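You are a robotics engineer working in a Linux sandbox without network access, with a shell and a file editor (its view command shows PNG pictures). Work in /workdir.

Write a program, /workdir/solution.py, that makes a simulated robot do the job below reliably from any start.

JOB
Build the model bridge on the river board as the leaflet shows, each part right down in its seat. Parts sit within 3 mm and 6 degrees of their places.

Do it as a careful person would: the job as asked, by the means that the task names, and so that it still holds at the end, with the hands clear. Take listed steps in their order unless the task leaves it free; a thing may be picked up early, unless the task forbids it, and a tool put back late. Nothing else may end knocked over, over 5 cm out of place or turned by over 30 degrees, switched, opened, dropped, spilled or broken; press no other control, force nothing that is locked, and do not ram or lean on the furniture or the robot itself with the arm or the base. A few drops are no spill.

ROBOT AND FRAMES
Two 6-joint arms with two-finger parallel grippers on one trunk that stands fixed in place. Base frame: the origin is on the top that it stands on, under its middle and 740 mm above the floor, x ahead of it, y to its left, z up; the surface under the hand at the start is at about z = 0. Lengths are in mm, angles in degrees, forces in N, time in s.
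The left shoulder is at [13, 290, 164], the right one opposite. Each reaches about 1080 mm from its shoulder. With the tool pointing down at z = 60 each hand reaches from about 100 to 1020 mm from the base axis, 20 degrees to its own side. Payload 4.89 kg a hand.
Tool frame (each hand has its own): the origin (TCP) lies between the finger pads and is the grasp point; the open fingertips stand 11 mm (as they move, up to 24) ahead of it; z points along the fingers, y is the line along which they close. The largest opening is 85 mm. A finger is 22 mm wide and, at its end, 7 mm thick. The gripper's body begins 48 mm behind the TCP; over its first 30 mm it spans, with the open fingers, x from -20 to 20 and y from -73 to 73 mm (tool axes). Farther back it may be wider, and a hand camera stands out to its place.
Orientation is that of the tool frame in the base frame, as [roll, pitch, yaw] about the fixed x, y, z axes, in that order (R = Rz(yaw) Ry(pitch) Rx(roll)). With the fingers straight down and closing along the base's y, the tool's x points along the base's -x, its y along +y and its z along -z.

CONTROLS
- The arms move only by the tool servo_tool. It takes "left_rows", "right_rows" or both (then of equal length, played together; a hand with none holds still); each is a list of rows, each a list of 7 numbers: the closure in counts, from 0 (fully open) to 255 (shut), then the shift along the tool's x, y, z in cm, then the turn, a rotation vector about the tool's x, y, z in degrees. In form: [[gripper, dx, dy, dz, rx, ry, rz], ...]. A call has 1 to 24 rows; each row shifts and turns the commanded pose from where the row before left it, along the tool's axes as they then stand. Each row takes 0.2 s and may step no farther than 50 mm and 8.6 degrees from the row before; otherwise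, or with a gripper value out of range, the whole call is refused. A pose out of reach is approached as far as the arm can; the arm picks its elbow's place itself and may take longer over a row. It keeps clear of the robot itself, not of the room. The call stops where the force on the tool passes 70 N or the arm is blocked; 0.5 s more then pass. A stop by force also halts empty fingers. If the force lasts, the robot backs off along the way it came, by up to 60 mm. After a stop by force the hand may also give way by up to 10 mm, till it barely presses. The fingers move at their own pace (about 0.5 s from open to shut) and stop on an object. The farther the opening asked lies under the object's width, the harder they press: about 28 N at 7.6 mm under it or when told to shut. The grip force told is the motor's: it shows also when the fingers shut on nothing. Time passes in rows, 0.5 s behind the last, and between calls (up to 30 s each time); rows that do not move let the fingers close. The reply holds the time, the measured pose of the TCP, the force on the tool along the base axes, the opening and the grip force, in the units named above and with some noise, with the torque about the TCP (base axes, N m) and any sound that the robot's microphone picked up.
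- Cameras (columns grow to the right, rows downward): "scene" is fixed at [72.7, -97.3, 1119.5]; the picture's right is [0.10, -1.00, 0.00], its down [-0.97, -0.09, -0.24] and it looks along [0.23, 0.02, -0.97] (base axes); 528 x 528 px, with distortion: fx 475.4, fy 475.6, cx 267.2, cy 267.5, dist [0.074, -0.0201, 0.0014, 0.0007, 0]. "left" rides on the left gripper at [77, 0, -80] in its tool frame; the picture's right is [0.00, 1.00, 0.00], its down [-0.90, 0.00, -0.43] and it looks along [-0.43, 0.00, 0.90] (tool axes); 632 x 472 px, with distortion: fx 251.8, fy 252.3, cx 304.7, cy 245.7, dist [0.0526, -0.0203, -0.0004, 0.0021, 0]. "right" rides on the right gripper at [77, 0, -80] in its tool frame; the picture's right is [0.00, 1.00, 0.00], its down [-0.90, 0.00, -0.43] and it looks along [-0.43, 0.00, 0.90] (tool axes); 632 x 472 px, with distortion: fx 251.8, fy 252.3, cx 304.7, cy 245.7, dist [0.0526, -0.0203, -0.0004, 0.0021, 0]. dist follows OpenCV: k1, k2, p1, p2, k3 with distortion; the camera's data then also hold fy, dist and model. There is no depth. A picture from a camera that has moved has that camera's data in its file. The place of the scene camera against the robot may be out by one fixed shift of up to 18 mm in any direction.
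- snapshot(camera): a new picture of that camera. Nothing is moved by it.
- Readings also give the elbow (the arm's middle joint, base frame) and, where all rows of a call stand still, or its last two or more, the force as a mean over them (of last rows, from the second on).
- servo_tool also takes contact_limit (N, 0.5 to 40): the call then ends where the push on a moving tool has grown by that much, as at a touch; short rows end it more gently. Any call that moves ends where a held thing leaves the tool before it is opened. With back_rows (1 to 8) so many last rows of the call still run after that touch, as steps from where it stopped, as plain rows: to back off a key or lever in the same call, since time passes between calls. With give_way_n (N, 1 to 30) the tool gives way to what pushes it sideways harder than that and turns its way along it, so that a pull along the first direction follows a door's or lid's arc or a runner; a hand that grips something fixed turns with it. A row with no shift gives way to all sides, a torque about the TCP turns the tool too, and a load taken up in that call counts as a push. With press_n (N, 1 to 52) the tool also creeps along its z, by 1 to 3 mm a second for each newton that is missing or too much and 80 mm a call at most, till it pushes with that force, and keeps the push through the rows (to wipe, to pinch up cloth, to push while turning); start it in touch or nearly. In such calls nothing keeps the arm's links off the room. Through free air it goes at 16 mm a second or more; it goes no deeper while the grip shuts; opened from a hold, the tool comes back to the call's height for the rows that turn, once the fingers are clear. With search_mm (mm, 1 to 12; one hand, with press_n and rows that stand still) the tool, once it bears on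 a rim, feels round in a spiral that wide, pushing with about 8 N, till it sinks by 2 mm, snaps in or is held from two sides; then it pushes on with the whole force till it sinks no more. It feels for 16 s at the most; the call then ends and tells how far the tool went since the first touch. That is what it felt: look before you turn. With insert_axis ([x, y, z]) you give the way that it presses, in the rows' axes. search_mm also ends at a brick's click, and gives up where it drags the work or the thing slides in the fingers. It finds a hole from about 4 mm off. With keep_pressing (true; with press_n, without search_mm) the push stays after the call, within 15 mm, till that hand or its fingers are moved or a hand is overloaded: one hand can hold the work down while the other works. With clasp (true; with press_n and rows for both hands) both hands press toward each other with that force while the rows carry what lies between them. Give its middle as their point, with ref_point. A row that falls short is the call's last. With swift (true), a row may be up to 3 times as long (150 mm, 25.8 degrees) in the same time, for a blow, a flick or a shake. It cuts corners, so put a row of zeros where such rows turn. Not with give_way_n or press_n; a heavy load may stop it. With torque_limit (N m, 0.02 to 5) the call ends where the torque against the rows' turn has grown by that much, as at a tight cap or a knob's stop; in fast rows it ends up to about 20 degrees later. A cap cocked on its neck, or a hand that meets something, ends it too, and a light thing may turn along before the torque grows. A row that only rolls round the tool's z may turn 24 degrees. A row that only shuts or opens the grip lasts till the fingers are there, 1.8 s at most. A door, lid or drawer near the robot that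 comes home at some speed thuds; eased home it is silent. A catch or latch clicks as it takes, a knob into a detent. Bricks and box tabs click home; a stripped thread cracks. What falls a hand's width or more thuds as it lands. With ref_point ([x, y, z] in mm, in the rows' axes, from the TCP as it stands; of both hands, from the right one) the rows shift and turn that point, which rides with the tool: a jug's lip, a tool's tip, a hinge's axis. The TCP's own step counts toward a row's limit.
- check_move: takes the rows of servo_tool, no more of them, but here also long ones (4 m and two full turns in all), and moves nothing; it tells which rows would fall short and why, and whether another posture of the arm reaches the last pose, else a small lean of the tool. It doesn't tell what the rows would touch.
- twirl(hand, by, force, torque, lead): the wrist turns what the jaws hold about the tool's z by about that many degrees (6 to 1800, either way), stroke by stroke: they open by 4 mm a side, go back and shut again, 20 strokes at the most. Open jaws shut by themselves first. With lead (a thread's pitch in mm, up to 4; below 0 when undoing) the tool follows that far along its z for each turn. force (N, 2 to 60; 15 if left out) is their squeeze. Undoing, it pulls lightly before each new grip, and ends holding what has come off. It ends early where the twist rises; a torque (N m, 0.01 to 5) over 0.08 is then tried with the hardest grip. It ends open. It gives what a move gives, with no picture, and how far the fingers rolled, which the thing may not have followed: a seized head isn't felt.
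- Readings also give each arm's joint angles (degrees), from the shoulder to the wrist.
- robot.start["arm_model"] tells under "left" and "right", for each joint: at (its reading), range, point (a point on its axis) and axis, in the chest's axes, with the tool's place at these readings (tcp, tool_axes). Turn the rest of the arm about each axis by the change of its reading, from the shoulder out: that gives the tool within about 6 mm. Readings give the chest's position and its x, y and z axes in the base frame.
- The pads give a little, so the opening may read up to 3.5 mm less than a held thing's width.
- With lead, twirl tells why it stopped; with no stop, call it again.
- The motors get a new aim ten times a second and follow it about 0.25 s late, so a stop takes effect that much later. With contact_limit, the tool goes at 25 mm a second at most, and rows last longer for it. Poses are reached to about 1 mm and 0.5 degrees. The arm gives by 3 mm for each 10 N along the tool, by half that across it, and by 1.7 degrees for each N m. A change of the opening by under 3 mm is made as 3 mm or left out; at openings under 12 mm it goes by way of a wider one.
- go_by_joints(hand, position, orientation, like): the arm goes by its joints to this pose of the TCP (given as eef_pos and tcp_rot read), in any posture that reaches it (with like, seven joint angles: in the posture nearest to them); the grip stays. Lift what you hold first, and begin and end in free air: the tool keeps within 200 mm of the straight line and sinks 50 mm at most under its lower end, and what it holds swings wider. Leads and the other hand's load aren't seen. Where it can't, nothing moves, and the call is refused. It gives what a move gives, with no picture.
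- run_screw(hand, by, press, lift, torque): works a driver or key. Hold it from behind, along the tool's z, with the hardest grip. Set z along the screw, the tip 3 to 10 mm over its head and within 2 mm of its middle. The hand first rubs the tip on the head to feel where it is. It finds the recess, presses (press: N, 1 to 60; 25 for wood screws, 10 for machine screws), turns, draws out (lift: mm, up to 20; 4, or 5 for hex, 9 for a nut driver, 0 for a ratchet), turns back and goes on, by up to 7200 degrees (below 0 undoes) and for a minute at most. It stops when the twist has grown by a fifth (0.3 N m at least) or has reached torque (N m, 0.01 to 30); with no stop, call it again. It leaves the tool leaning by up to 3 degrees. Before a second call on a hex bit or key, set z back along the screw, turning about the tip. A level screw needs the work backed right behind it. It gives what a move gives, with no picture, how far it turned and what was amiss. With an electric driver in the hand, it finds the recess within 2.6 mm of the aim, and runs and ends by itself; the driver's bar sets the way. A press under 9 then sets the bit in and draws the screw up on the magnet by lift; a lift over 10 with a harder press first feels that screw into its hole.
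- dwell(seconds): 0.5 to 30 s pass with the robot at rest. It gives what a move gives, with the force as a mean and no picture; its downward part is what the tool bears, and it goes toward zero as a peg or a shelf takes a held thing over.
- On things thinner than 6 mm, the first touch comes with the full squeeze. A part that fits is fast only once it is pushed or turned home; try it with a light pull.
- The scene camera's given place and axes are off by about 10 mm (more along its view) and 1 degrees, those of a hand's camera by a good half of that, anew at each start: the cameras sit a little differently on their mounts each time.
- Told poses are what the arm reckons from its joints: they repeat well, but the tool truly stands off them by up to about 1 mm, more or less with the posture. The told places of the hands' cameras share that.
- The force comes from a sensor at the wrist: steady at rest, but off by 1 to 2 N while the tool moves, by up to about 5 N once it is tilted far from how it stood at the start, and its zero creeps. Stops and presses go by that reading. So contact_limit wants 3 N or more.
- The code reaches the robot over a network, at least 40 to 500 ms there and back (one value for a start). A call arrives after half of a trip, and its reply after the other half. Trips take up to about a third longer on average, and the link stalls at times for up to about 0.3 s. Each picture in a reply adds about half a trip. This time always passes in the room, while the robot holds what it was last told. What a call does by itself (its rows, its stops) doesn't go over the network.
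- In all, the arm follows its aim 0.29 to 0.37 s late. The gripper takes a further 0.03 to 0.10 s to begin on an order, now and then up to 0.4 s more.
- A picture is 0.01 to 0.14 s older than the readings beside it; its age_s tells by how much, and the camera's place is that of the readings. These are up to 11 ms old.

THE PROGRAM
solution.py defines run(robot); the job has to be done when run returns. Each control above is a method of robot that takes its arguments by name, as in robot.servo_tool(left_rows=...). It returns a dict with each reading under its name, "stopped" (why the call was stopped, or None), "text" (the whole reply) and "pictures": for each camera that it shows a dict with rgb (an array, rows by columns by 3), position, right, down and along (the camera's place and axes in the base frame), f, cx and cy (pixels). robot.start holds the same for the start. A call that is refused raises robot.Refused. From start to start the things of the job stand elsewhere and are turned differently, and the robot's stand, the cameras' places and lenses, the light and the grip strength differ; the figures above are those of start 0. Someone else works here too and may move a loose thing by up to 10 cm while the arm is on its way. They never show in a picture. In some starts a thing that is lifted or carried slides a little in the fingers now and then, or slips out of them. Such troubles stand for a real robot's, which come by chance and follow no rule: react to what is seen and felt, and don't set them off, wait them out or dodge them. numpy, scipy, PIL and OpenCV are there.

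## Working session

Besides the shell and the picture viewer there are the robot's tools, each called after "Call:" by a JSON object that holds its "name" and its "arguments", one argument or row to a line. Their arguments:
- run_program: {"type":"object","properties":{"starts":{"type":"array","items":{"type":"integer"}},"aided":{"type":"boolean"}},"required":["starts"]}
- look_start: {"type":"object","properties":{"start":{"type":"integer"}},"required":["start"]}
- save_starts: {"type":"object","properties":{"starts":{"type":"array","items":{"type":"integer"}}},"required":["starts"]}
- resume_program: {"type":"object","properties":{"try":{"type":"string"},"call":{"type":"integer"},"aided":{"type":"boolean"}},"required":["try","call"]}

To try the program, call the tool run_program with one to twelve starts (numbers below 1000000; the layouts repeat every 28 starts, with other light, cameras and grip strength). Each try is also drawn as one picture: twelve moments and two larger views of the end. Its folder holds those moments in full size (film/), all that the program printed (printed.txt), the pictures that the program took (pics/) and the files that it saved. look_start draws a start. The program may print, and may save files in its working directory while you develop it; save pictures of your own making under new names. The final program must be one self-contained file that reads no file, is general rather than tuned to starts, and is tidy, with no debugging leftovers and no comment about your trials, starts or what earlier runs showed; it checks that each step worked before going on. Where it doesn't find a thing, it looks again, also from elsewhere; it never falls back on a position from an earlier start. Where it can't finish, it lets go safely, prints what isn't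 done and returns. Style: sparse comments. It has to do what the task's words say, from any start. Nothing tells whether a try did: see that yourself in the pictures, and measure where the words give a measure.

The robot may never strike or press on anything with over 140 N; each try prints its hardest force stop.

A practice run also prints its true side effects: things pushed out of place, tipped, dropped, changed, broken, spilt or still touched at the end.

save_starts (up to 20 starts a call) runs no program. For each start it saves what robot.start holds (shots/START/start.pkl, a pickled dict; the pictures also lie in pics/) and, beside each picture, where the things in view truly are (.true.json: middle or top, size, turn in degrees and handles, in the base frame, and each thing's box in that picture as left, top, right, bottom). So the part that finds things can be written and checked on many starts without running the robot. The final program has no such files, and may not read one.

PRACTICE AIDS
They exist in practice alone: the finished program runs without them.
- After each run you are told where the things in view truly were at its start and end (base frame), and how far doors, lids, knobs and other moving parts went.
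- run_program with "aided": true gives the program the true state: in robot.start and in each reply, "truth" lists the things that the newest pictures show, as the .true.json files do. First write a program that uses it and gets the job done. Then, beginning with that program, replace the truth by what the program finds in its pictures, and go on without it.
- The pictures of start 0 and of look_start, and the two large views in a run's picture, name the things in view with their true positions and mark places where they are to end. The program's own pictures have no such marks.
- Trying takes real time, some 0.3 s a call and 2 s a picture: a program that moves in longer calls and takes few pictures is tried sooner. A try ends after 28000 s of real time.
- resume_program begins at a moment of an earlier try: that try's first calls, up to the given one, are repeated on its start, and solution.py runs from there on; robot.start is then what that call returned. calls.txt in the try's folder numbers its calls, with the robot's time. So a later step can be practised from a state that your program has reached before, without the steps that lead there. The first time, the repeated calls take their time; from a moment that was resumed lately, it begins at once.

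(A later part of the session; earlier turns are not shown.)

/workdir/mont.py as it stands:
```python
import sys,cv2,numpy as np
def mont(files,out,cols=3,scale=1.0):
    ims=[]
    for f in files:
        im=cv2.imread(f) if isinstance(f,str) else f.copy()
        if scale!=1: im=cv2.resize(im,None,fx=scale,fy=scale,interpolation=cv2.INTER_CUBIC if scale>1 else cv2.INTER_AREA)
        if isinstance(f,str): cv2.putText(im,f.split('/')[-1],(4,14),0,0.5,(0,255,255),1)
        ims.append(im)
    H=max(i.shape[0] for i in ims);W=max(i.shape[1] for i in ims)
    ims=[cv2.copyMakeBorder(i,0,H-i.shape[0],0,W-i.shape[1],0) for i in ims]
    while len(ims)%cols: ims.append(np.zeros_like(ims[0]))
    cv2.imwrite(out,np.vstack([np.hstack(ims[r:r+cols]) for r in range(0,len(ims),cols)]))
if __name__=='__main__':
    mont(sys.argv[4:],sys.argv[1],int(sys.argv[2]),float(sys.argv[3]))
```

```bash
cd /workdir && cat src/g_room.py
```

```text
# ---------------------------------------------------------------- knowing the room

CELLS = box_points(np.arange(-160, 681, 40), np.arange(-960, 961, 40), (0,))
SIGHT = 520.0


class Thing:
    """What stands and moves as one: a loose part, the holder with its trusses, the board with what is built.

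    level: the height that it lies square on; with None it is propped up, and views are those that showed how."""

    def __init__(self, shape, T, level=0.0, views=()):
        self.shape, self.T, self.level, self.views = shape, T, level, list(views)

    def resting(self):
        return self.shape.laid(self.T, self.level)


class Part:
    """One member of a thing."""

    def __init__(self, thing, index=0):
        self.thing, self.index, self.shape = thing, index, thing.shape.members[index][0]

    @property
    def T(self):
        return self.thing.T @ self.thing.shape.members[self.index][1]

    @property
    def middle(self):
        return apply(self.T, self.shape.middle)


class Clutter:
    """Coloured things that are no part of the kit, carved out of space by the views in which bare table shows."""
    STEP = np.array([12.0, 12.0, 24.0])
    points = np.array([[0.0, -960.0, 4.0], [696.0, 960.0, 148.0]])

    def __init__(self):
        self.voxels = np.stack(np.meshgrid(*map(np.arange, self.points[0], self.points[1] + 1, self.STEP), indexing="ij"), -1)
        self.suspect, self.empty = np.zeros((2, *self.voxels.shape[:3]), bool)
        self.empty[..., -2:] = True
        self.tinted = np.zeros(self.voxels.shape[:2], bool)
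        self.gaps = np.full(self.empty.shape, 99.0)

    def carve(self, view, unexplained, screened, parts):
        """Colour next to a part may be just its glow on the table, so clutter needs a footing farther off."""
        for body in parts:
            self.tinted |= body.distance(self.voxels[:, :, 0]) < 30
        foreign = ((np.linalg.norm(view.chroma, axis=2) > 0.17) & (view.light > -1.2) & unexplained).astype(np.uint8)
        foreign = cv2.dilate(cv2.morphologyEx(foreign, cv2.MORPH_OPEN, np.ones((5, 5))), np.ones((9, 9)))
        uv, depth = view.project(self.voxels)
        seen = (depth > 50) & (depth < 600) & (sample(view.free * ~screened, uv) > 0.99)
        hit = sample(foreign, uv) > 0
        self.suspect |= seen & hit
        self.empty |= seen & ~hit
        filled = self.suspect & ~self.empty
        filled &= ndimage.binary_dilation(ndimage.binary_opening(filled[..., 0] & ~self.tinted, np.ones((2, 2))), iterations=5)[..., None]
        self.gaps = ndimage.distance_transform_edt(~filled, self.STEP) - 8 if filled.any() else self.gaps * 0 + 99

    def distance(self, points):
        inside = np.clip(points, *self.points)
        gaps = ndimage.map_coordinates(self.gaps, np.moveaxis((inside - self.points[0]) / self.STEP, -1, 0), order=1, mode="nearest")
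        return gaps + np.linalg.norm(points - inside, axis=-1)


def bodies(things):
    return [body for thing in things for body in moved(thing.shape.bodies, thing.T)]


def solids(things):
    return [solid for thing in things for solid in moved(thing.shape.solids, thing.T)]


def outline(view, pieces):
    mask = np.zeros(view.free.shape, np.uint8)
    for piece in pieces:
        view.cover(mask, piece.points, 1)
    return cv2.dilate(mask, np.ones((7, 7))) > 0


def convincing(fit, support=0.46):
    """Edges and colours have to agree; glare may wash the colours out, and then the edges must be the clearer."""
    return (fit is not None and fit.seen > 0.6 and fit.colour > 0.1 and fit.support > support
            and fit.support + 0.5 * min(fit.colour, 0.65) > 0.68)


def rough_board_fit(view, guess, least):
    """The board's pose as a camera sees it that may sit well off its told place."""
    fit = Fit([view], BOARD, guess, (10, 10, 10, 1, 1, 3), search=(12, 12, 0, 0, 0, 2))
    fit = Fit([view], BOARD, fit.T, (10, 10, 10, 1, 1, 3), search=(4, 4, 14, 0, 0, 0))
    fit = Fit([view], BOARD, fit.T, (20, 20, 20, 3, 3, 3), search=(4, 4, 4, 0, 0, 0))
    return fit if fit.support > 0.6 and fit.count > least else None


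def leaflet_fit(views, T):
    """A leaflet's pose: the white along its foot tells how far aside it stands, its edges tell the rest."""
    offsets = np.arange(-380, 381, 4)
    strip = np.array([[(0.58 * z - 96, y, z) for z in range(4, 40, 6)] for y in offsets])
    for _ in range(2):
        paper, seen = 0.1, 0.25
        for view in views:
            uv, depth = view.project(apply(T, strip))
            free = sample(view.free, uv) * (depth > 50)
            paper, seen = paper + free * sample(view.likeness[COLOURS.index("paper")], uv) / 250, seen + free
        white = (paper / seen).max(1)
        aside = offsets[np.convolve(white, np.ones(105), "same").argmax()]
        fit = Fit(views, LEAFLET, T @ pose(y=aside), (10, 4, 1, 0.3, 0.3, 5), search=(16, 6, 0, 0, 0, 4))
        T, inside = fit.T, np.abs(offsets - aside) < 210
    fit.colour = white[inside].mean() - white[~inside].mean()
    return fit


def lookouts(hand, camera):
    """High poses of a hand that don't swing the shoulder out ahead, and which cells of the table each of them shows."""
    poses = np.array([tool(x, -SIDE[hand] * y, 325, yaw, tilt) for x, y, yaw, tilt in itertools.product(
        (0, 130, 260, 390), range(0, 781, 130), range(-120, 181, 60), (0, 20))])
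    posture = Posture(hand, poses)
    good, shown = (posture.slack() > 10) & (-SIDE[hand] * posture.pan < 70), []
    for T, a, b in zip(poses[good] @ camera, posture.a[good], posture.b[good]):
        x, y, z = apply(inv(T), CELLS).T
        seen = (np.abs(x) < 1.05 * z) & (y > -0.85 * z) & (y < np.maximum(0.15 * z, np.abs(x) - 0.3 * z))
        seen &= np.sqrt(x * x + y * y + z * z) < SIGHT
        gaps = segment_gap(T[:3, 3], CELLS[seen, None], np.r_[a[:5], MAST[0]], np.r_[b[:5], MAST[1]])
        seen[seen] = (gaps > np.r_[LINK_RADII[:5], MAST[2]] + 20).all(1)
        shown.append(seen)
    return poses[good], np.array(shown, np.float32)


class Room:
    """What is known to stand where."""

    def __init__(self):
        self.site, self.built, self.things, self.rack = None, [], [], RACK
        self.clutter, self.ground = Clutter(), []

    def everything(self):
        return self.things + [self.site] * (self.site is not None)

    def others(self, thing):
        return [t for t in self.everything() if t is not thing]

    def leaflets(self):
        return [t for t in self.things if t.shape is LEAFLET]

    def parts(self, *shapes):
        return [Part(t, i) for t in self.things for i, (member, _) in enumerate(t.shape.members) if member in shapes]

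    def open_seats(self, shape):
        return [seat for seat in SEATS[shape] if not any(seat is T for _, T in self.built)]

    def step(self):
        """The shape of the leaflet's first step that is not done yet."""
        return next((shape for shape in SEATS if self.open_seats(shape)), None)

    def outward(self, place):
        """The signs of the directions in a seat's frame that lead away from the middle of the board."""
        return np.where(place[:3, :3].T @ (place - self.site.T)[:3, 3] > -2, 1, -1)

    def leaning(self, shape, place, share=1.0, aside=0.0, height=0.0):
        """A part's pose on its way into a seat, with this share of its lean, and its low corner so far outward and up."""
        pitch, roll, _ = LEANS.get(shape, (0, 0, 0))
        way = np.sign([pitch, roll, 0]) * self.outward(place)
        corner, tipped = pose(*(way * shape.size / 2)), pose(pitch=share * way[0] * pitch, roll=-share * way[1] * roll)
        return place @ pose(*(way * aside + height * UP)) @ corner @ tipped @ inv(corner)

    def missing(self, *shapes):
        return any(len(self.parts(shape)) < len(self.open_seats(shape)) for shape in shapes)

    def back(self):
        """Where the wall behind the leaflet begins, if that has been found."""
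        return min((t.T[0, 3] + 115 for t in self.leaflets() if abs(t.T[1, 3] - self.site.T[1, 3]) < 350), default=None)

    def obstacles(self, but=None):
        """Solids to keep clear of, but for one part; until the leaflet is found, all the space where it might stand."""
        x, back = self.site.T[0, 3] if self.site else 0.0, self.back()
        walls = [(back, 2000)] if back else [(max(570, x + 330), 2000), (max(350, x + 130), 270)]
        found = [TABLE] + [block((near, 2000), (-2000, 2000), (0, height), "any") for near, height in walls]
        for thing in self.everything():
            for i, (member, T) in enumerate(thing.shape.members):
                if not but or (thing, i) != (but.thing, but.index):
                    found += moved(member.bodies, thing.T @ T)
        return found

    def add(self, thing):
        self.things.append(thing)
        self.ground += list(apply(thing.T, thing.shape.hull.points))

    def remove(self, part):
        self.things.remove(part.thing)
        rest = [member for i, member in enumerate(part.thing.shape.members) if i != part.index]
        if rest:
            self.rack = joined("rack", rest)
            self.add(Thing(self.rack, part.thing.T))

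    def set_built(self, built):
        self.built, self.site.shape = built, joined("bridge", [(BOARD, pose())] + built, 360)


class Scout:
    """Looks round with the hand cameras and keeps the knowledge of the room up to date."""

    def __init__(self, robot, room, arms):
        self.robot, self.room, self.arms = robot, room, arms
        self.told = {h: inv(arms.measured(h)) @ told_place(robot.start["pictures"][h]) for h in HANDS}
        self.mounts, self.tints = {h: np.eye(4) for h in HANDS}, {h: [] for h in HANDS}
        self.lookouts = {h: lookouts(h, self.told[h]) for h in HANDS}
        self.looks, self.sightings, self.recent = np.zeros(len(CELLS)), [], collections.deque(maxlen=14)

    def hands(self):
        """The hands of which it is known how their cameras sit."""
        return [h for h in HANDS if sum(sighting[0] == h for sighting in self.sightings) >= 3]

    def look(self, hand):
        picture = self.robot.snapshot(camera=hand)["pictures"][hand]
        T, links = self.arms.measured(hand), list(zip(*MAST))
        for h in HANDS:
            posture = Posture(h, self.arms.measured(h))
            links += list(zip(posture.a[0], posture.b[0], LINK_RADII))[:5 if h == hand else None]
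        gripper = [Solid(apply(T, piece)) for piece in gripper_pieces(self.arms.gap(hand))]
        view = View(picture, T @ self.told[hand], self.mounts[hand], self.tints[hand], gripper, links)
        view.hand, view.tool = hand, T
        REC.view(view)  # dev
        return view

    def survey_look(self, hand):
        view = self.look(hand)
        self.recent.append(view)
        uv, depth = view.project(CELLS)
        rays = CELLS - view.T[:3, 3]
        clear = cast(view.T[:3, 3], rays, bodies(t for t in self.room.everything() if t.shape.size[2] > 60))[0] > 0.97
        inside = sample(cv2.erode(view.free, np.ones((41, 41)), borderValue=0), uv) > 0.99
        self.looks += inside & clear & (depth > 0) & (np.linalg.norm(rays, axis=1) < SIGHT)
        return view

    def look_further(self, focus, width):
        """Takes a picture from where most can be seen of what has been seen least."""
        want = np.exp(-(np.linalg.norm(CELLS[:, :2] - focus[:2], axis=1) / width) ** 2) * 0.3 ** self.looks
        want[CELLS[:, 0] > (self.room.back() or 570)] = 0
        options = []
        for hand in HANDS:
            poses, shown = self.lookouts[hand]
            way = np.linalg.norm(poses[:, :3] - self.arms.aim[hand][:3], axis=1) @ [100, 100, 0, 1]
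            options += [(cells @ want / (1 + d / 1500), hand, T, cells) for d, T, cells in zip(way, poses, shown)]
        obstacles = self.room.obstacles()
        options = (o for o in sorted(options, key=lambda o: -o[0]) if descent_room(o[2], 85, obstacles) > 20)
        for _, hand, T, cells in itertools.islice(options, 12):
            self.looks += 0.5 * cells
            if self.arms.travel(hand, T):
                trace("lookout", hand, T[:3, 3], heading(T) + 180)  # dev
                return self.survey_look(hand)
        raise Setback("there is no way to a place to look from")

    def look_at(self, hand, places, z, yaw):
        """A picture of one of these places from about this height and heading, if the hand can get there."""
        obstacles = self.room.obstacles()
        poses = (pose(*place[:2], z, yaw + turn) @ tool(77 - (z + 80) * np.tan(np.radians(10 + tilt)), 0, 0, 0, tilt)
                 for turn, place, tilt in itertools.product((0, 25, -25), places, (0, 15)))
        poses = (T for T in poses if Posture(hand, T).slack()[0] > 8 and descent_room(T, 85, obstacles) > 20)
        if any(self.arms.travel(hand, T) for T in itertools.islice(poses, 3)):
            return self.survey_look(hand)

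    def looks_round(self, place, heights):
        """Pictures of a place from several sides, with the nearer hand first."""
        hands = sorted(self.hands(), key=lambda h: np.linalg.norm(place - SHOULDER[h]))
        for z, hand, turn in itertools.product(heights, hands, (0, 70, -70, 130, -130)):
            x, y, _ = place - SHOULDER[hand]
            view = self.look_at(hand, [place], z, np.degrees(np.arctan2(y, x)) + turn)
            if view:
                yield view

    def sight_board(self, view):
        """Adds a view of the bare board to those that tell how the cameras sit."""
        room = self.room
        fit = room.site and rough_board_fit(view, room.site.T, 130)
        if not fit:
            seeds = template(BOARD).seeds(view, view.free > 0)[:3]
            fits = (rough_board_fit(view, T, 190) for seed in seeds for T in template(BOARD).guesses([view], seed))
            fit = next(filter(None, fits), None)
            if not fit:
                trace("no board")  # dev
                return False
            self.sightings, room.site = [], Thing(BOARD, fit.T)
        self.sightings.append((view.hand, view.told, inv(view.T) @ fit.T, fit.covariance))
        mounts, room.site.T = calibrate(self.sightings, room.site.resting())
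        self.mounts.update(mounts)
        for v in self.recent:
            v.T = v.told @ self.mounts[v.hand]
        trace("board", view.hand, fit.count, fit.support, room.site.T[:2, 3], heading(room.site.T), untwist(mounts[view.hand]))  # dev
        return True

    def study_board(self, hand):
        """Looks at the board from several heights and sides."""
        good = 0
        for z, yaw in ((280, 0), (200, 90), (135, 0), (135, -60), (200, -90), (160, 45), (240, -45)):
            board = self.room.site.T
            places = apply(board, box_points((0, 70, -70, 140, -140), (0,), (0,)))
            view = good < 4 and self.look_at(hand, places, z, wrap(heading(board) + 90, 180) + SIDE[hand] * yaw)
            good += bool(view and self.sight_board(view))

    def unexplained(self, view, colour=None):
        """The part of a view that shows no known thing, or none of this colour."""
        known = self.room.everything()
        pieces = [s for s in solids(known) if s.colour in (colour, "any")] + bodies(self.room.leaflets()) if colour else bodies(known)
        return ~outline(view, pieces) & (view.free > 0)

    def backdrop(self, thing=None):
        return solids(t for t in self.room.others(thing) if t.shape is not LEAFLET)

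    def find_leaflets(self, view):
        for seed in template(LEAFLET).seeds(view, self.unexplained(view))[:3]:
            if not any(np.linalg.norm(seed[:2] - t.T[:2, 3]) < 230 for t in self.room.leaflets()):
                views = [v for v in self.recent if sample(v.free, v.project(seed[None])[0])[0] > 0.5][-5:] or [view]
                guesses = template(LEAFLET).guesses(views, seed, np.arange(-15, 16, 5.0))
                fit = strongest(leaflet_fit(self.recent, T) for T in guesses) if guesses else None
                if fit: trace("leaflet", fit.T[:2, 3], fit.support, fit.colour, 0.0)  # dev
                if fit and fit.support > 0.45 and fit.colour > 0.35 and fit.T[0, 3] < 720:
                    self.room.things.append(Thing(LEAFLET, fit.T))

    def in_plain_sight(self, view, thing):
        points = apply(thing.T, (thing.shape.hull.points + thing.shape.middle) / 2)
        uv, depth = view.project(points)
        rays = points - view.T[:3, 3]
        hidden = cast(view.T[:3, 3], rays, bodies(self.room.others(thing)))[0] < 1
        return ((sample(view.free, uv) > 0.5) & (depth > 30) & ~hidden).mean() > 0.7 and np.linalg.norm(rays[0]) < SIGHT

    def confirm(self, view, thing):
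        """Measures a thing's place anew; tells whether it is still about there."""
        shape = thing.shape
        fit = template(shape).refit(thing.views + [view], thing.T, self.backdrop(thing), thing.level)
        there = convincing(template(shape).judged([view], fit), 0.35)
        if not there and thing.level == 0 and lean(thing.T) < 10:
            trace("doubt", shape.name, fit.support, fit.colour, fit.seen, fit.count)  # dev
            fit = template(shape).find([view], thing.T[:3, 3])
            there = convincing(fit)
        if there and shape is DECK and thing.level is not None:
            # Its long edges match just as well when the fit has slid along them.
            fit = strongest(template(shape).refit([view], T, self.backdrop(thing), thing.level) for T in shape.slides(fit.T))
        if there:
            trace("confirm", shape.name, fit.support, fit.colour, fit.seen, fit.count, untwist(inv(thing.T) @ fit.T))  # dev
            thing.T = fit.T
        return there

    def locate(self, view, part):
        """Measures a part's place anew, or drops it if it is gone; a truss may have been pushed along its slot."""
        room, thing, members = self.room, part.thing, list(part.thing.shape.members)
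        if not self.confirm(view, thing):
            room.things.remove(thing)
        elif len(members) > 1:
            around = self.backdrop(thing) + moved(joined("rest", members[:part.index] + members[part.index + 1:]).solids, thing.T)
            fits = (Fit([view], TRUSS, T, (6, 0.7, 0.5, 0.7, 0.3, 0.4), around, (6, 0, 0, 0, 0, 0)) for T in TRUSS.slides(part.T, 0.36))
            fit = max(fits, key=lambda fit: fit.support)
            trace(" slot", fit.support, fit.count, untwist(inv(part.T) @ fit.T))  # dev
            if fit.support < 0.5:
                room.remove(part)
            elif TRUSS.apart(fit.T, part.T) > 3:
                members[part.index] = TRUSS, inv(thing.T) @ fit.T
                thing.shape = room.rack = joined("rack", members)

    def digest(self, view, but=None):
        """Drops the things that a view shows to be gone, and adds the upright ones that are new in it, but for one shape."""
        room = self.room
        for thing in list(room.things):
            if thing.shape is not LEAFLET and self.in_plain_sight(view, thing):
                colour = template(thing.shape).agreement([view], thing.T)[0]
                if colour < 0.3 and not self.confirm(view, thing) and colour < 0.15:
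                    trace("gone", thing.shape.name, thing.T[:2, 3], colour)  # dev
                    room.things.remove(thing)
        racks = [room.rack] * (room.missing(TRUSS) and all(t.shape is not room.rack for t in room.things))
        for shape in racks + [shape for shape in (DECK, RAMP, BEAM, PIER) if room.open_seats(shape) and shape is not but]:
            for seed in template(shape).seeds(view, self.unexplained(view)):
                fit = template(shape).find([view], seed)
                if convincing(fit) and clearance(fit.T, np.r_[shape.cloud, [shape.middle]], room.obstacles()) > -3:
                    trace("found", shape.name, fit.T[:2, 3], heading(fit.T), fit.support, fit.colour, fit.seen)  # dev
                    room.add(Thing(shape, fit.T))

    def carve(self, view):
        room = self.room
        room.clutter.carve(view, self.unexplained(view), outline(view, bodies(room.leaflets())), bodies(room.parts(*SEATS)))

    def take_in(self, view):
        self.digest(view)
        self.carve(view)

    def explore(self):
        """Finds the board, learns from it how the cameras sit, and looks round for the parts."""
        room = self.room
        for hand in HANDS:
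            self.arms.rise(hand, 325)
        if not any(self.sight_board(self.look_further(np.array([220.0, 0.0]), 500)) for _ in range(12)):
            raise Setback("the river board was not found")
        for _ in range(4):
            self.find_leaflets(self.recent[-1])
            if room.back():
                break
            self.look_further(room.site.T[:3, 3] + [280, 0, 0], 200)
        for hand in HANDS:
            self.study_board(hand)
        if not self.hands():
            raise Setback("the river board was not seen well enough")
        room.things = []
        for action, view in itertools.product((self.find_leaflets, self.digest, self.carve), self.recent):
            action(view)
        for _ in range(10):
            if room.missing(*SEATS):
                view = self.look_further(room.site.T[:3, 3], 450)
                self.find_leaflets(view)
                self.take_in(view)
        # Views are bulky, and later ones need not be kept.
        self.recent = collections.deque(maxlen=0)

    def examine(self, shape, view, seed):
        """Looks closely at a patch of colour; if it is a part of this shape, whichever way up, that is added."""
        room, views = self.room, [view, *itertools.islice(self.looks_round(seed, (180, 250)), 3)]
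        guesses = template(shape).tumbled_guesses(views, view.T[:3, 3], seed) + template(shape).guesses(views, seed)
        guesses += [T for T in room.site.T @ np.array(room.open_seats(shape)) if np.linalg.norm((T[:3, 3] - seed)[:2]) < 120]
        fit = template(shape).find_tumbled(views, guesses, self.backdrop())
        if fit: trace("examined", shape.name, seed, len(views), fit.support, fit.colour, fit.seen, untwist(fit.T))  # dev
        if convincing(fit) and all(np.linalg.norm(apply(fit.T, shape.middle) - part.middle) > 12 for part in room.parts(shape)):
            room.add(Thing(shape, fit.T, fit.level, views[1:] if fit.level is None else ()))

    def hunt(self, shape, place):
        """Looks for missing parts of a shape, first closely round a place and then ever more widely."""
        self.looks[:], tried = 0, []
        wider = (self.look_further(place, width) for width in (150, 200, 300, 300, 450, 450, 450, 600))
        for view in itertools.chain(itertools.islice(self.looks_round(place, (260,)), 2), wider):
            self.digest(view, shape)
            colours = [COLOURS[template(shape).main]] + ["wood"] * (shape in (DECK, RAMP))
            seeds = [seed for colour in colours for seed in template(shape).seeds(view, self.unexplained(view, colour), colour)]
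            seeds = (seed for seed in sorted(seeds, key=lambda seed: np.linalg.norm(seed - place))
                     if all(np.linalg.norm(seed - old) > 35 for old in tried))
            for seed in itertools.islice(seeds, 2):
                if self.room.missing(shape):
                    tried.append(seed)
                    self.examine(shape, view, seed)
            if not self.room.missing(shape):
                return

    def find_board_again(self, hand):
        """Looks from higher up for the board, which has been moved."""
        site, load = self.room.site, self.arms.load[hand]
        self.arms.rise(hand, 300)
        view = self.look(hand)
        if load:
            view.hide(moved(load.shape.solids, view.tool @ load.T))
        fit = template(site.shape).find([view], site.T[:3, 3], heading(site.T) + np.arange(-45, 46, 5.0))
        if fit and fit.support > 0.5:
            site.T = fit.T
        return view
```

```bash
cd /workdir && P=runs/046_start158/pics; python mont.py t.png 2 1.0 $P/047_left.png $P/075_left.png $P/006_left.png $P/109_right.png; F=runs/046_start158/film; python - <<'E'
import cv2,numpy as np,glob
fs=sorted(glob.glob('/workdir/runs/046_start158/film/*.png'))
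ims=[]
for f in fs:
    im=cv2.imread(f); h,w=im.shape[:2]
    c=cv2.resize(im[int(.28*h):int(.62*h),:int(.3*w)],(300,340),interpolation=cv2.INTER_CUBIC); cv2.putText(c,f.split('/')[-1],(4,14),0,0.5,(0,255,255),1); ims.append(c)
cv2.imwrite('/workdir/v1.png',np.vstack([np.hstack(ims[i:i+4]) for i in (0,4,8)]))
E
```

```text
(no output)
```

View /workdir/t.png

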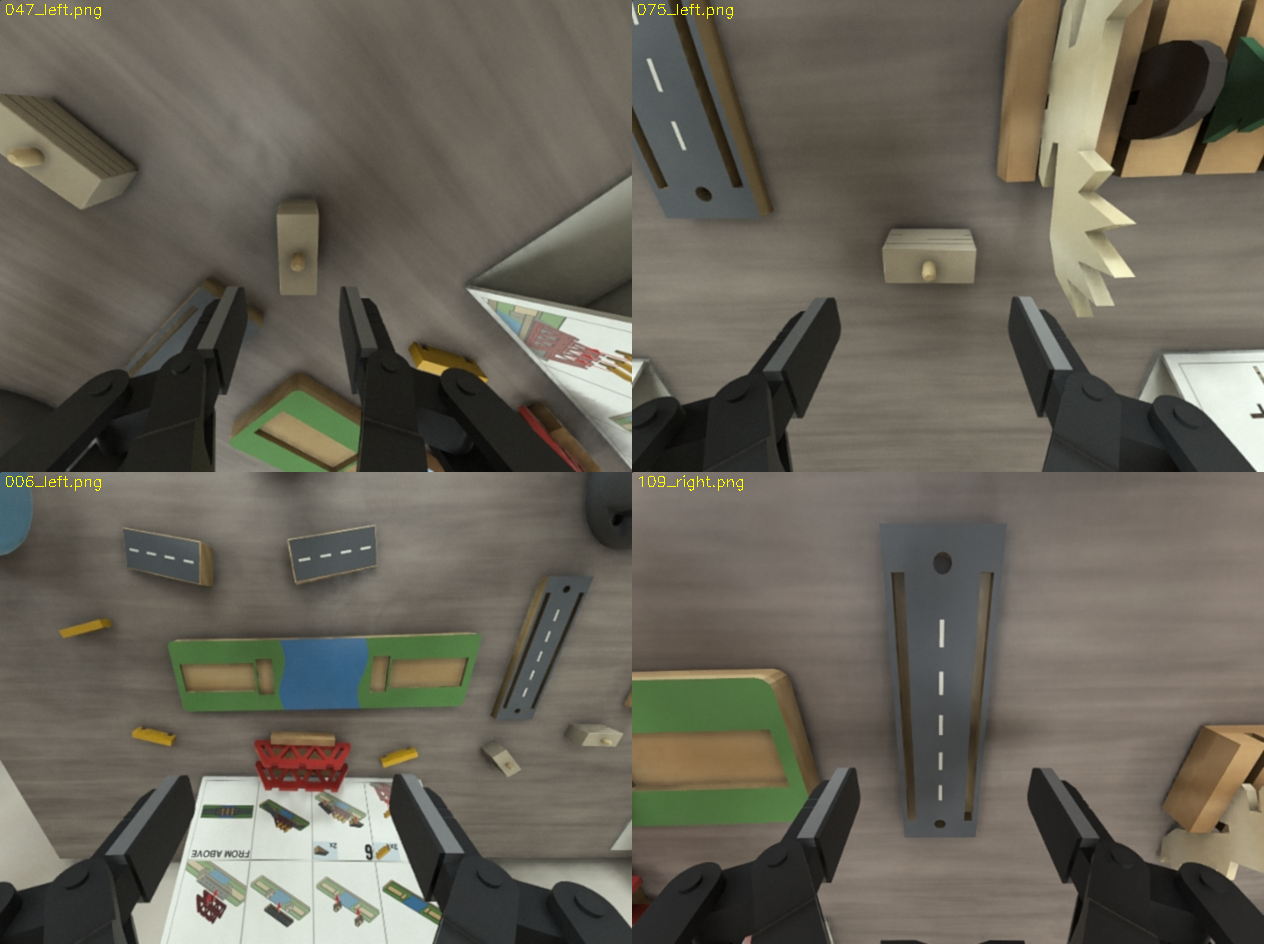

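View /workdir/v1.png

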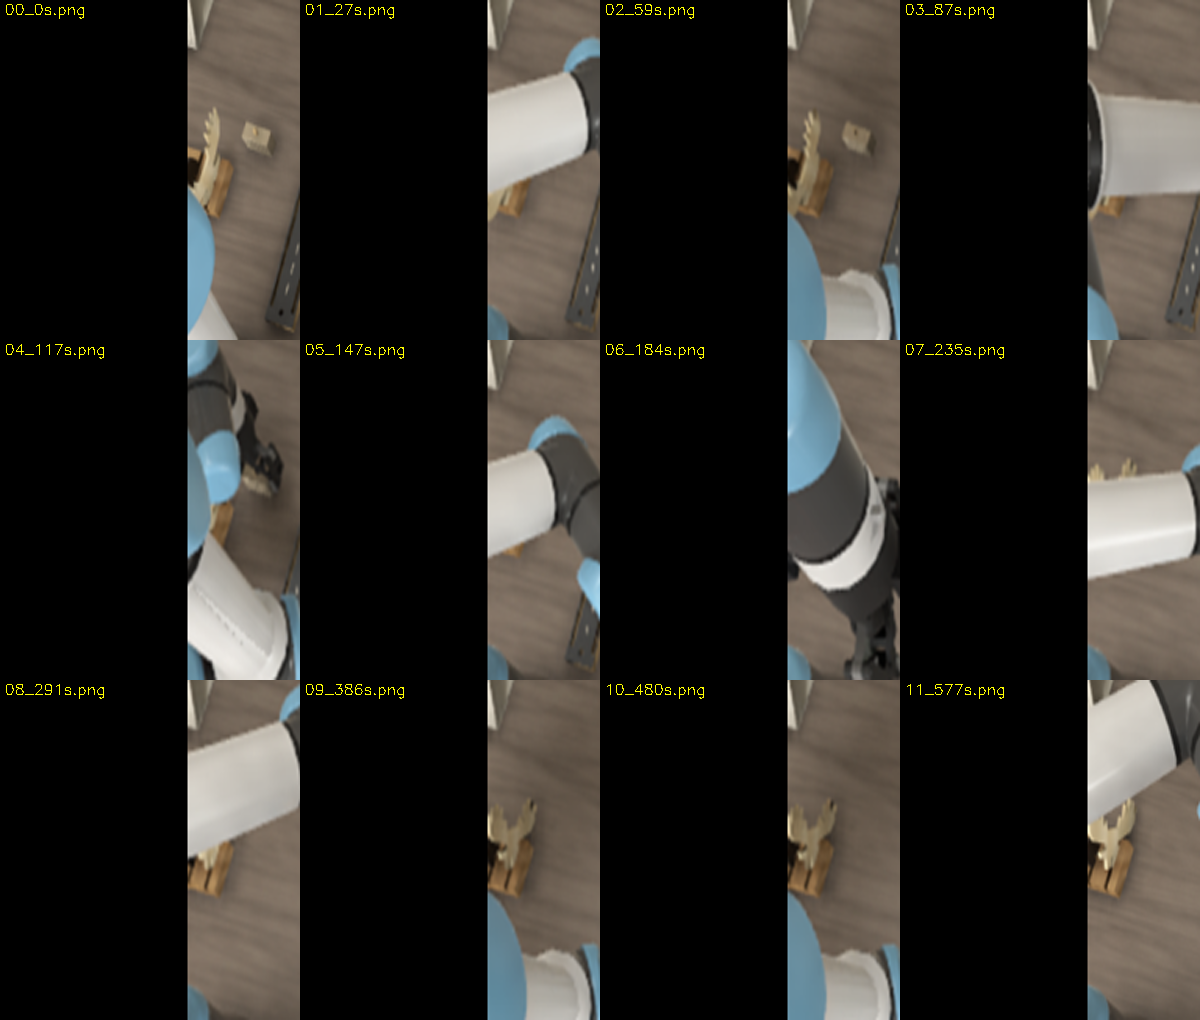

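```bash
cd /workdir && cat src/h_plan.py && cat src/f_grips.py
```

```text
# ---------------------------------------------------------------- planning

HOVER = 60.0


class Move:
    """Which hand takes which part how, and where it puts it: into a seat, onto the table, or within reach of an onward move."""

    def __init__(self, cost, hand, part, grip, target, seat=None):
        self.cost, self.hand, self.part, self.grip, self.target, self.seat = cost, hand, part, grip, target, seat
        self.opening, self.course, self.onward = None, None, None

    def pick(self):
        return self.part.T @ self.grip.T

    def lifting(self, T, load, around):
        """Poses that lift the part; one that lies close to an arm's foot is first drawn out from under its bulge."""
        cloud, others = carried_cloud(load), [solid for solid in around if solid is not TABLE]
        out = T
        if clearance(T, cloud, FEET) < 10:
            outs = (shifted(T, step) for span in range(4, 61, 4) for step in disc(span, 1.5, 18))
            out = next((B for B in outs if clearance(B, cloud, FEET) > 12 and clearance(between(T, B, 6), cloud, others) > 1), T)
        return between(T, out, 6) * (out is not T) + between(out, raised(out, 24), 8)

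    def stops(self, load, source, room, around):
        """Where the carrying may end: next to a seat, so that the part doesn't hide it."""
        goal = self.target @ inv(load.T)
        if self.seat is None:
            yield raised(goal, 28)
            return
        cloud, above = carried_cloud(load), raised(goal, DEPTHS[load.shape] + 35)
        nearer, outward = -np.sign(goal[:2, 1] @ (goal - source)[:2, 3]), unit(room.site.T[:3, :2] @ self.seat[:2, 3])
        for side, up, out, sign in [*itertools.product((55,), (0, 30, 60), (0, 20), (1, -1)), (0, 0, 0, 1), (0, 0, 20, 1)]:
            aside = shifted(above, sign * nearer * side * goal[:3, 1] + out * outward + up * UP)
            if clearance(between(above, aside, 10), cloud, around) > 1.5 and clearance(aside, cloud, around) > 13:
                if Posture(self.hand, aside, load).slack()[0] > 3:
                    yield aside


def ranked(moves, surcharge):
    """The moves, cheapest first; the surcharge is slow to reckon and is added only as far as needed."""
    ready = []
    for move in sorted((m for m in moves if m.cost < np.inf), key=lambda m: m.cost):
        while ready and ready[0].cost <= move.cost:
            yield ready.pop(0)
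        move.cost += surcharge(move)
        if move.cost < np.inf:
            bisect.insort(ready, move, key=lambda m: m.cost)
    yield from ready


def varied(moves, most):
    """For each hand the first few moves that differ in its direction or in the way that the part is to lie."""
    kinds = {hand: set() for hand in HANDS}
    for move in moves:
        kind = tuple(np.round(np.r_[2 * move.pick()[:3, 2], move.pick()[:3, 0], move.target[2, :3]]))
        if kind not in kinds[move.hand] and len(kinds[move.hand]) < most:
            kinds[move.hand].add(kind)
            yield move
        if all(len(seen) == most for seen in kinds.values()):
            return


class Planner:
    """Chooses the next move."""

    def __init__(self, room, arms, scout):
        self.room, self.arms, self.scout, self.failures = room, arms, scout, []

    def grudges(self, hand, holds, place):
        """What the earlier failures of a hand at this place add to the cost of each grip; after two it is given up there."""
        failed = [move.grip for move, at in self.failures if move.hand == hand and np.linalg.norm(at - place) < 20]
        each = 1.5 if len(failed) < 2 else np.inf
        return np.array([sum(each + 4 * (np.abs(grip.T - old.T)[:3, :3].max() < 0.3) for old in failed) for grip in holds])

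    def takes(self, part, holds, around):
        """For each hand, the grips that it can take a part with, and what each costs."""
        holds = usable(part.shape, part.T, holds)
        for hand in self.scout.hands() if holds else ():
            costs = stance_costs(hand, part.T @ np.array([grip.T for grip in holds]), around) + [grip.cost for grip in holds]
            costs += self.grudges(hand, holds, part.middle)
            if (costs < np.inf).any():
                yield hand, [grip for grip, cost in zip(holds, costs) if cost < np.inf], costs[costs < np.inf]

    def room_to_take(self, move, around):
        """Sets how wide the fingers open, and tells what the want of room costs."""
        wide, narrow = (min(85, move.grip.width + play) for play in (20, 10))
        costs = {gap: tightness(descent_room(move.pick(), gap, around), 10) + (gap < wide)
                 + 3 * tightness(descent_room(move.pick(), gap, FEET) + 4, 20) for gap in (wide, narrow)}
        move.opening = min(costs, key=costs.get)
        # On the way up, neither the shut hand nor its load may catch under the bridge.
        cloud = np.r_[hand_cloud(move.grip.width), apply(inv(move.grip.T), move.part.shape.cloud)]
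        headroom = clearance([raised(move.pick(), z) for z in (20, 30, 40, 55, 70)], cloud, [s for s in around if s.points[:, 2].min() > 25])
        crowding = np.clip(4 - 0.4 * clearance(move.pick(), hand_cloud(move.opening), [self.room.clutter]), 0, 6)
        return costs[move.opening] + tightness(headroom - 4, 10) + crowding

    def room_to_put(self, move, around):
        return tightness(descent_room(move.target @ move.grip.T, min(85, move.grip.width + 8), around), 6)

    def targets(self, shape, seat):
        return [self.room.site.T @ seat @ pose(yaw=turn) for turn in range(0, 360, shape.period)]

    def seatings(self, part, seat, around, giver=None):
        """Moves that take a part straight to this seat, the easiest first; giver: the posture of an arm that holds the part."""
        moves, shape = [], part.shape
        for (hand, holds, costs), target in itertools.product(self.takes(part, grips(shape), around), self.targets(shape, seat)):
            way = np.linalg.norm((target - part.T)[:2, 3]) / 1000 + abs(wrap(heading(target) - heading(part.T))) / 300
            tools = np.array([grip.T for grip in holds])
            costs = costs + stance_costs(hand, target @ tools, around) + way + self.grudges(hand, holds, target[:3, 3])
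            costs += np.minimum(tightness(Posture(hand, self.room.leaning(shape, target) @ tools).slack(), 10), 12)
            if giver:
                room = np.min([Posture(hand, backed(part.T @ tools, distance)).slack_to(giver) for distance in (0, 30, HOVER)], 0)
                costs += tightness(room, 20) if hand != giver.hand else np.inf
            moves += [Move(cost, hand, part, grip, target, seat) for cost, grip in zip(costs, holds)]
        return ranked(moves, lambda move: self.room_to_put(move, around) + self.room_to_take(move, around))

    def charted(self, move):
        """Whether there is a way all along for a move, which the other arm can keep out of."""
        hand, load, pick, around = move.hand, Load(move.part.shape, move.grip), move.pick(), self.room.obstacles(move.part)
        lifted = move.lifting(pick, load, around)[-1]
        carry = next((path for stop in itertools.islice(move.stops(load, lifted, self.room, around), 2)
                      for path in self.arms.routes(hand, lifted, stop, load, around)), None)
        go = carry and next(self.arms.routes(hand, self.arms.aim[hand], backed(pick, HOVER), None, self.room.obstacles()), None)
        if go:
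            move.course = [Posture(hand, go + [pick]), Posture(hand, carry + [move.target @ move.grip.T], load)]
        trace("  chart", move.part.shape.name, hand, move.cost, bool(carry), bool(go), bool(go) and len(self.arms.refuges(OTHER[hand], move.course)))  # dev
        return bool(go and self.arms.refuges(OTHER[hand], move.course))

    def is_clear(self, shape, seat, but):
        loose = bodies(thing for thing in self.room.things if thing is not but.thing)
        return clearance([raised(self.room.site.T @ seat, z) for z in (0, 20)], shape.cloud, loose) > 1

    def direct(self, shape):
        """The best move to a seat, with an eye to what it leaves for the other parts of the shape."""
        parts, seats = self.room.parts(shape), self.room.open_seats(shape)
        options, costs = {}, np.full((max(len(parts), len(seats)),) * 2, 30.0)
        for (i, part), (j, seat) in itertools.product(enumerate(parts), enumerate(seats)):
            moves = self.seatings(part, seat, self.room.obstacles(part))
            best = next(moves, None)
            if best and self.is_clear(shape, seat, part):
                options[i, j], costs[i, j] = itertools.chain([best], moves), best.cost

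        def outlook(pair):
            rest = np.delete(np.delete(costs, pair[0], 0), pair[1], 1)
            return 1.01 * costs[pair] + rest[linear_sum_assignment(rest)].sum() - 30 * (parts[pair[0]].thing.level != 0)

        return next((move for pair in sorted(options, key=outlook) for move in varied(options[pair], 4) if self.charted(move)), None)

    def spots(self, around):
        """Free places on the part of the table where things are known to have stood."""
        ground = Solid(np.r_[self.room.ground, apply(self.room.site.T, BOARD.hull.points), 50 * UP[None]] * [1, 1, 1e3] - [0, 0, 1e3])
        free = np.min([solid.distance(CELLS + 10 * UP) for solid in around + [self.room.clutter] if solid is not TABLE], 0)
        robot = np.min([np.linalg.norm((CELLS - base)[:, :2], axis=1) for base in (*SHOULDER.values(), 0)], 0)
        return CELLS[(ground.distance(CELLS) < 0) & (free > 45) & (robot > 170)]

    def onward_costs(self, shape, places, around):
        """For each of these upright poses, how hard it would be to take the part on from there to the open seats."""
        holds, costs = grips(shape), []
        for seat in self.room.open_seats(shape):
            best = np.full(len(places), 30.0)
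            for hand, target in itertools.product(self.scout.hands(), self.targets(shape, seat)):
                stances = stance_costs(hand, target @ np.array([grip.T for grip in holds]), around)
                moves = [Move(cost + grip.cost, hand, None, grip, target) for cost, grip in zip(stances, holds)]
                for move in itertools.islice(ranked(moves, lambda move: self.room_to_put(move, around)), 2):
                    best = np.minimum(best, move.cost + stance_costs(hand, places @ move.grip.T, around))
            costs.append(best)
        return np.mean(costs, 0)

    def set_downs(self, take, around, later):
        """Ways to end a move with the part on the table, lying as its target does; if upright, where it can go on from."""
        shape, grip, upright = take.part.shape, take.grip, lean(take.target) < 1
        grid = np.array([(x, y, yaw) for x, y, _ in self.spots(around + later) for yaw in range(0, 360, 30)]).reshape(-1, 3)
        targets = twists(grid * [1, 1, 0], grid * UP) @ take.target
        costs = take.cost + stance_costs(take.hand, targets @ grip.T, around)
        costs += sum(np.linalg.norm(grid[:, :2] - T[:2, 3], axis=1) for T in (take.part.T, self.room.site.T)) / 500
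        targets, costs = targets[costs < np.inf], costs[costs < np.inf]
        if not len(targets):
            return
        if upright:
            costs += self.onward_costs(shape, targets, around + later)
        else:
            onward = itertools.product(self.scout.hands(), righting_grips(shape, take.target))
            costs += functools.reduce(np.minimum, (stance_costs(hand, targets @ hold.T, around) for hand, hold in onward), 30.0)

        def surcharge(move):
            free = clearance(move.target, shape.cloud, [s for s in around + later + FEET + [self.room.clutter] if s is not TABLE])
            cost = tightness(free - 12, 28) + self.room_to_put(move, around)
            if upright and cost < np.inf:
                laid = Part(Thing(shape, move.target))
                ways = [next(self.seatings(laid, seat, around + later), None) for seat in self.room.open_seats(shape)]
                cost += 10 * ways.count(None) if any(ways) else np.inf
            return cost

        best = np.argsort(costs)[:60]
        for move in ranked([Move(costs[i], take.hand, take.part, grip, targets[i]) for i in best], surcharge):
            move.opening = take.opening
            yield move

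    def lies(self, cost, hand, part, grip):
        """The ways in which the part can be laid down out of this grip."""
        present = np.argmax([T[2, :3] @ part.T[2, :3] for T in LIES[part.shape]])
        for rank, T in enumerate(LIES[part.shape][:1 if lean(part.T) < 20 else None]):
            lie = part.shape.laid(T, 0.0)
            if can_lay(part.shape, lie, grip):
                tilt = lean(lie @ grip.T @ FINGERS_DOWN)
                yield Move(cost + (rank > 0) * (20 if rank < present else 45) + (tilt / 20) ** 2, hand, part, grip, lie)

    def shift(self, part, later):
        """A move that stands a part up, or lays it where it is easier to take; later: solids that will be there by then."""
        around, holds = self.room.obstacles(part), grips(part.shape) + any_grips(part.shape)
        takes = [move for hand, fitting, costs in self.takes(part, holds, around) for grip, cost in zip(fitting, costs)
                 for move in self.lies(cost, hand, part, grip)]
        for take in varied(ranked(takes, lambda move: self.room_to_take(move, around)), 5):
            trace("  take", part.shape.name, take.hand, take.cost, take.pick()[:3, 2], take.target[2, :3])  # dev
            for move in itertools.islice(self.set_downs(take, around, later), 2):
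                if self.charted(move):
                    return move

    def hand_over(self, part):
        """For a truss that lies flat: one hand holds it up by its edges, and the other takes it on by its faces."""
        around = self.room.obstacles(part)
        targets = np.array([pose(x, y, 220, yaw, 0, roll) for x, y, yaw, roll in itertools.product(
            (330, 400), (0, 150, -150), (0, 30, 150, 180, 210, 330), (45, -45))])
        takes = [Move(cost - abs(grip.T[0, 3]) / 20, hand, part, grip, part.T)
                 for hand, fitting, costs in self.takes(part, any_grips(TRUSS), around) for grip, cost in zip(fitting, costs)]
        for take in varied(ranked(takes, lambda move: self.room_to_take(move, around)), 4):
            costs = stance_costs(take.hand, targets @ take.grip.T, around)
            for i in np.argsort(costs)[:min(12, (costs < np.inf).sum())]:
                take.target, giver = targets[i], Posture(take.hand, raised(targets[i], 28) @ take.grip.T)
                offered = Part(Thing(TRUSS, raised(targets[i], 28), None))
                moves = (move for seat in self.room.open_seats(TRUSS) for move in self.seatings(offered, seat, around, giver))
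                take.onward = next(moves, None)
                if take.onward and self.charted(take):
                    return take

    def drag_ends(self, part, around):
        """Poses that a part can slide to, at most brushing other things, and be taken from; the nearest and roomiest first."""
        shape, others, spots = part.shape, [solid for solid in around if solid is not TABLE], self.spots([self.room.clutter])
        core, ends = 0.75 * shape.cloud + 0.25 * shape.middle, []
        for span, angle in itertools.product(range(50, 251, 40), range(0, 360, 10)):
            T = shifted(part.T, apply(pose(yaw=heading(self.room.site.T) + angle), [span, 0, 0]))
            if np.linalg.norm((spots - apply(T, shape.middle))[:, :2], axis=1).min(initial=99) < 30:
                ends.append(Move(span / 100 + tightness(clearance(shape.laid(T, 0.0), shape.cloud, others), 40), None, part, None, T))
        for end in ranked(ends, lambda end: 0 if clearance(between(part.T, end.target, 8), core, others) > -2 else np.inf):
            if self.take_cost(Part(Thing(shape, shape.laid(end.target, 0.0))), around) < np.inf:
                yield end.target

    def drag(self, part):
        """For a part that no grip has room for: the fingertips press on it and draw it out into the open."""
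        shape, around, holds = part.shape, self.room.obstacles(part), []
        length = shape.size.max() * part.T[:3, shape.size.argmax()]
        for eye in part.middle + np.outer((0.35, 0, -0.35), length) + 200 * UP:
            top, yaw = eye - UP * shape.hull.moved(part.T).meet(eye, -UP[None])[0], np.degrees(np.arctan2(length[1], length[0]))
            holds += [Grip(inv(part.T) @ tool(*top, yaw + turn, tilt) @ pose(z=-fingertip(0)), 0, 0)
                      for turn, tilt in itertools.product((0, 90, 180, 270), (0, 15, -15))]

        def surcharge(move):
            way = np.array(between(move.pick(), move.target @ move.grip.T, 10))
            room = clearance(np.r_[way, backed(way, -10)], hand_cloud(10), [solid for solid in around if solid is not TABLE])
            return tightness(min(room, descent_room(move.pick(), 10, around)), 10) + stance_costs(move.hand, way, around).max()

        for target in itertools.islice(self.drag_ends(part, around), 8):
            # A part is best drawn by its leading end.
            ahead = unit((inv(part.T) @ target)[:3, 3]) / 20
            moves = [Move(cost - ahead @ (grip.T[:3, 3] - shape.middle), hand, part, grip, target)
                     for hand, fitting, costs in self.takes(part, holds, around) for grip, cost in zip(fitting, costs)]
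            if move := next(ranked(moves, surcharge), None):
                return move

    def rising(self, shapes):
        """The solids that the steps of these shapes have yet to add to the bridge."""
        return bodies(Thing(shape, self.room.site.T @ seat) for shape in shapes for seat in self.room.open_seats(shape))

    def take_cost(self, part, around):
        holds = any_grips(part.shape) if lean(part.T) > 20 else grips(part.shape)
        moves = [Move(cost, hand, part, grip, None) for hand, fitting, costs in self.takes(part, holds, around)
                 for grip, cost in zip(fitting, costs)]
        return next((move.cost for move in ranked(moves, lambda move: self.room_to_take(move, around))), np.inf)

    def next_move(self, shape):
        """First what this step would put out of reach is fetched; then a part is seated, or it or its neighbours shifted."""
        room, order = self.room, list(SEATS)

        def shift(part, off=()):
            halos = [Solid(np.vstack(apply(other.T, shape.hull.points)[:, None] + disc(25, 0))) for other in off]
            return self.shift(part, self.rising(order[:order.index(part.shape)]) + halos)

        for part in room.parts(*order[order.index(shape) + 1:]):
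            around = room.obstacles(part)
            if self.take_cost(part, around + self.rising([shape])) > self.take_cost(part, around) + 4 and (move := shift(part)):
                return move
        own = room.parts(shape)
        near = [part for part in room.parts(*order) if part.shape not in (shape, TRUSS)
                and (part.thing.level != 0 or any(clearance(p.T, shape.cloud, bodies([part.thing])) < 35 for p in own))]
        ways = itertools.chain((self.hand_over(part) for part in own if shape is TRUSS and lean(part.T) > 45), map(shift, own),
                               (shift(part, own) for part in near), (self.drag(part) for part in own if lean(part.T) > 20))
        return self.direct(shape) or next(filter(None, ways), None)
# ---------------------------------------------------------------- grips

# Holds for seating a part: heading of the hand, width, height of the fingertips, places along the pads, cost.
HOLDS = {PIER: [(90, 24, 12, (0,), 0), (0, 56, 12, (0,), 2)],
         DECK: [(0, 58, 2.5, (0, 20, -20, 40, -40), 0)],
         TRUSS: [(0, 6, 44, (0, 21, -21, 40, -40), 0)],
         BEAM: [(90, 10, 4, (0,), 0)],
         RAMP: [(0, 44, 11.5, (14, 26, 38), 0)]}
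# Holds from any side: a turn that takes y to the closing line, the width, and points midway between the pads.
ANY_HOLDS = {PIER: [(pose(yaw=90), 24, [(0, y, 17) for y in (0, 14, -14)]), (pose(), 56, [(0, 0, 17)])],
             DECK: [(pose(), 58, [(x, 0, 7) for x in (0, 40, -40, 75, -75)])],
             TRUSS: [(pose(roll=90), 72, [(x, 0, 36) for x in (21, -21, 45, -45)]),
                     (pose(), 6, [(0, 0, 54), (40, 0, 54), (-40, 0, 54), (0, 0, 14), (55, 0, 14), (-55, 0, 14)])],
             BEAM: [(pose(yaw=90), 10, [(0, y, 11) for y in (0, 16, -16)]), (pose(), 62, [(0, 0, 10)]), (pose(roll=90), 20, [(0, 0, 10)])],
             RAMP: [(pose(), 44, [(14, 0, 16), (36, 0, 22), (-14, 0, 11), (-40, 0, 7)]), (pose(roll=90, pitch=-10), 39, [(20, 0, 17.6)])]}
# How a part can be laid on the table, upright first and then by how far it is from that.
LIES = {PIER: [pose(), pose(pitch=90), pose(pitch=-90), pose(roll=90), pose(roll=-90)],
        DECK: [pose(), pose(pitch=90), pose(pitch=-90), pose(roll=180)],
        TRUSS: [pose(), pose(roll=90), pose(roll=-90)],
        BEAM: [pose(), pose(pitch=90), pose(pitch=-90)],
        RAMP: [pose(), pose(pitch=90), pose(roll=90), pose(roll=-90)]}


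class Grip:
    """A way to hold a shape: the tool's pose in the shape's frame, and the width between the pads."""

    def __init__(self, T, width, cost):
        self.T, self.width, self.cost = T, width, cost
        self.tips = apply(T, box_points((-11, 11), (-width / 2 - 7, width / 2 + 7), (fingertip(width),)))


@functools.cache
def grips(shape):
    found = []
    for yaw, width, low, places, cost in HOLDS[shape]:
        for place, flip, tilt in itertools.product(places, (0, 180), (0, 10, -10, 20, -20, 30, -30, 40, -40)):
            z = low + 10 * np.cos(np.radians(tilt)) + 11 * abs(np.sin(np.radians(tilt)))
            T = pose(yaw=yaw) @ tool(place, 0, z, flip, tilt) @ pose(z=10 - fingertip(width))
            if clearance(T, hand_cloud(width + 6), shape.bodies) > 2:
                found.append(Grip(T, width, cost + (abs(place - places[0]) / 18) ** 1.5))
    return found


@functools.cache
def any_grips(shape):
    """Grips from all round, the cheaper the more of the pads bears on the part."""
    found = []
    for turn, width, points in ANY_HOLDS[shape]:
        pads = box_points((width / 2 - 1.5, 1.5 - width / 2), np.arange(-10, 11, 2), fingertip(width) - np.arange(0.75, 30, 1.5))[:, [1, 0, 2]]
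        linkage = hand_cloud(width)[hand_cloud(width)[:, 2] < fingertip(width) - 40]
        offsets = [twist((aside, 0, depth - fingertip(width), 0, 0, 0)) for aside in (0, 4, -4, 8, -8) for depth in (9, 5, 2.2, 0, -2, -4.5)]
        for point, angle in itertools.product(points, range(0, 360, 15)):
            side = pose(*point) @ turn @ pose(pitch=angle)
            for T in side @ np.array(offsets):
                area = 3 * (shape.hull.distance(apply(T, pads)) < 0).reshape(2, -1).sum(1).min()
                if area > 45 and shape.hull.distance(apply(T, linkage)).min() > 1:
                    cost = 200 / area + np.linalg.norm(point - shape.middle) / 60
                    found += [Grip(T, width, cost), Grip(T @ np.diag([-1, -1, 1, 1]), width, cost)]
    return found


def tightness(room, ample):
    return np.where(room > 1.5, 4 * np.maximum(1 - room / ample, 0) ** 2, np.inf)


def stance_costs(hand, tools, solids):
    """For each pose of the tool, how awkward it is for the arm to come down to it."""
    tilt, span = np.degrees(np.arccos(np.clip(-tools[:, 2, 2], -1, 1))), np.linalg.norm((tools[:, :3, 3] - SHOULDER[hand])[:, :2], axis=1)
    slack = np.min([Posture(hand, backed(tools, distance)).slack() for distance in (-2, 30, 60, 110)], 0)
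    costs = tightness(slack, 20) + (tilt / 20) ** 2 + span / 700
    able = costs < np.inf
    costs[able] += tightness(link_clearance(Posture(hand, tools[able]), solids) - 14, 16)
    return costs


def usable(shape, T, holds):
    """The grips that come from above, more or less, and stay off what the shape rests on."""
    floor = shape.lowest(T) + 0.6 - T[2, 3]
    return [g for g in holds if T[2, :3] @ g.T[:3, 2] < -0.56 and (g.tips @ T[2, :3]).min() > floor]


def can_lay(shape, lie, grip):
    return bool(usable(shape, lie, [grip])) and apply(lie @ grip.T, hand_cloud(grip.width))[:, 2].min() > 0.5


def righting_grips(shape, lie):
    """For each direction of the hand, the best grip by which a part that lies so can be laid down a better way."""
    better = [shape.laid(T, 0.0) for T in itertools.takewhile(lambda T: T[2, :3] @ lie[2, :3] < 0.9, LIES[shape])]
    holds = [grip for grip in usable(shape, lie, any_grips(shape)) if any(can_lay(shape, T, grip) for T in better)]
    return {tuple(grip.T[:3, :3].round(2).ravel()): grip for grip in sorted(holds, key=lambda grip: -grip.cost)}.values()


def descent_room(T, gap, solids):
    return clearance([backed(T, distance) for distance in (3, 12, 25, 45, 70)], hand_cloud(gap), solids)
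```

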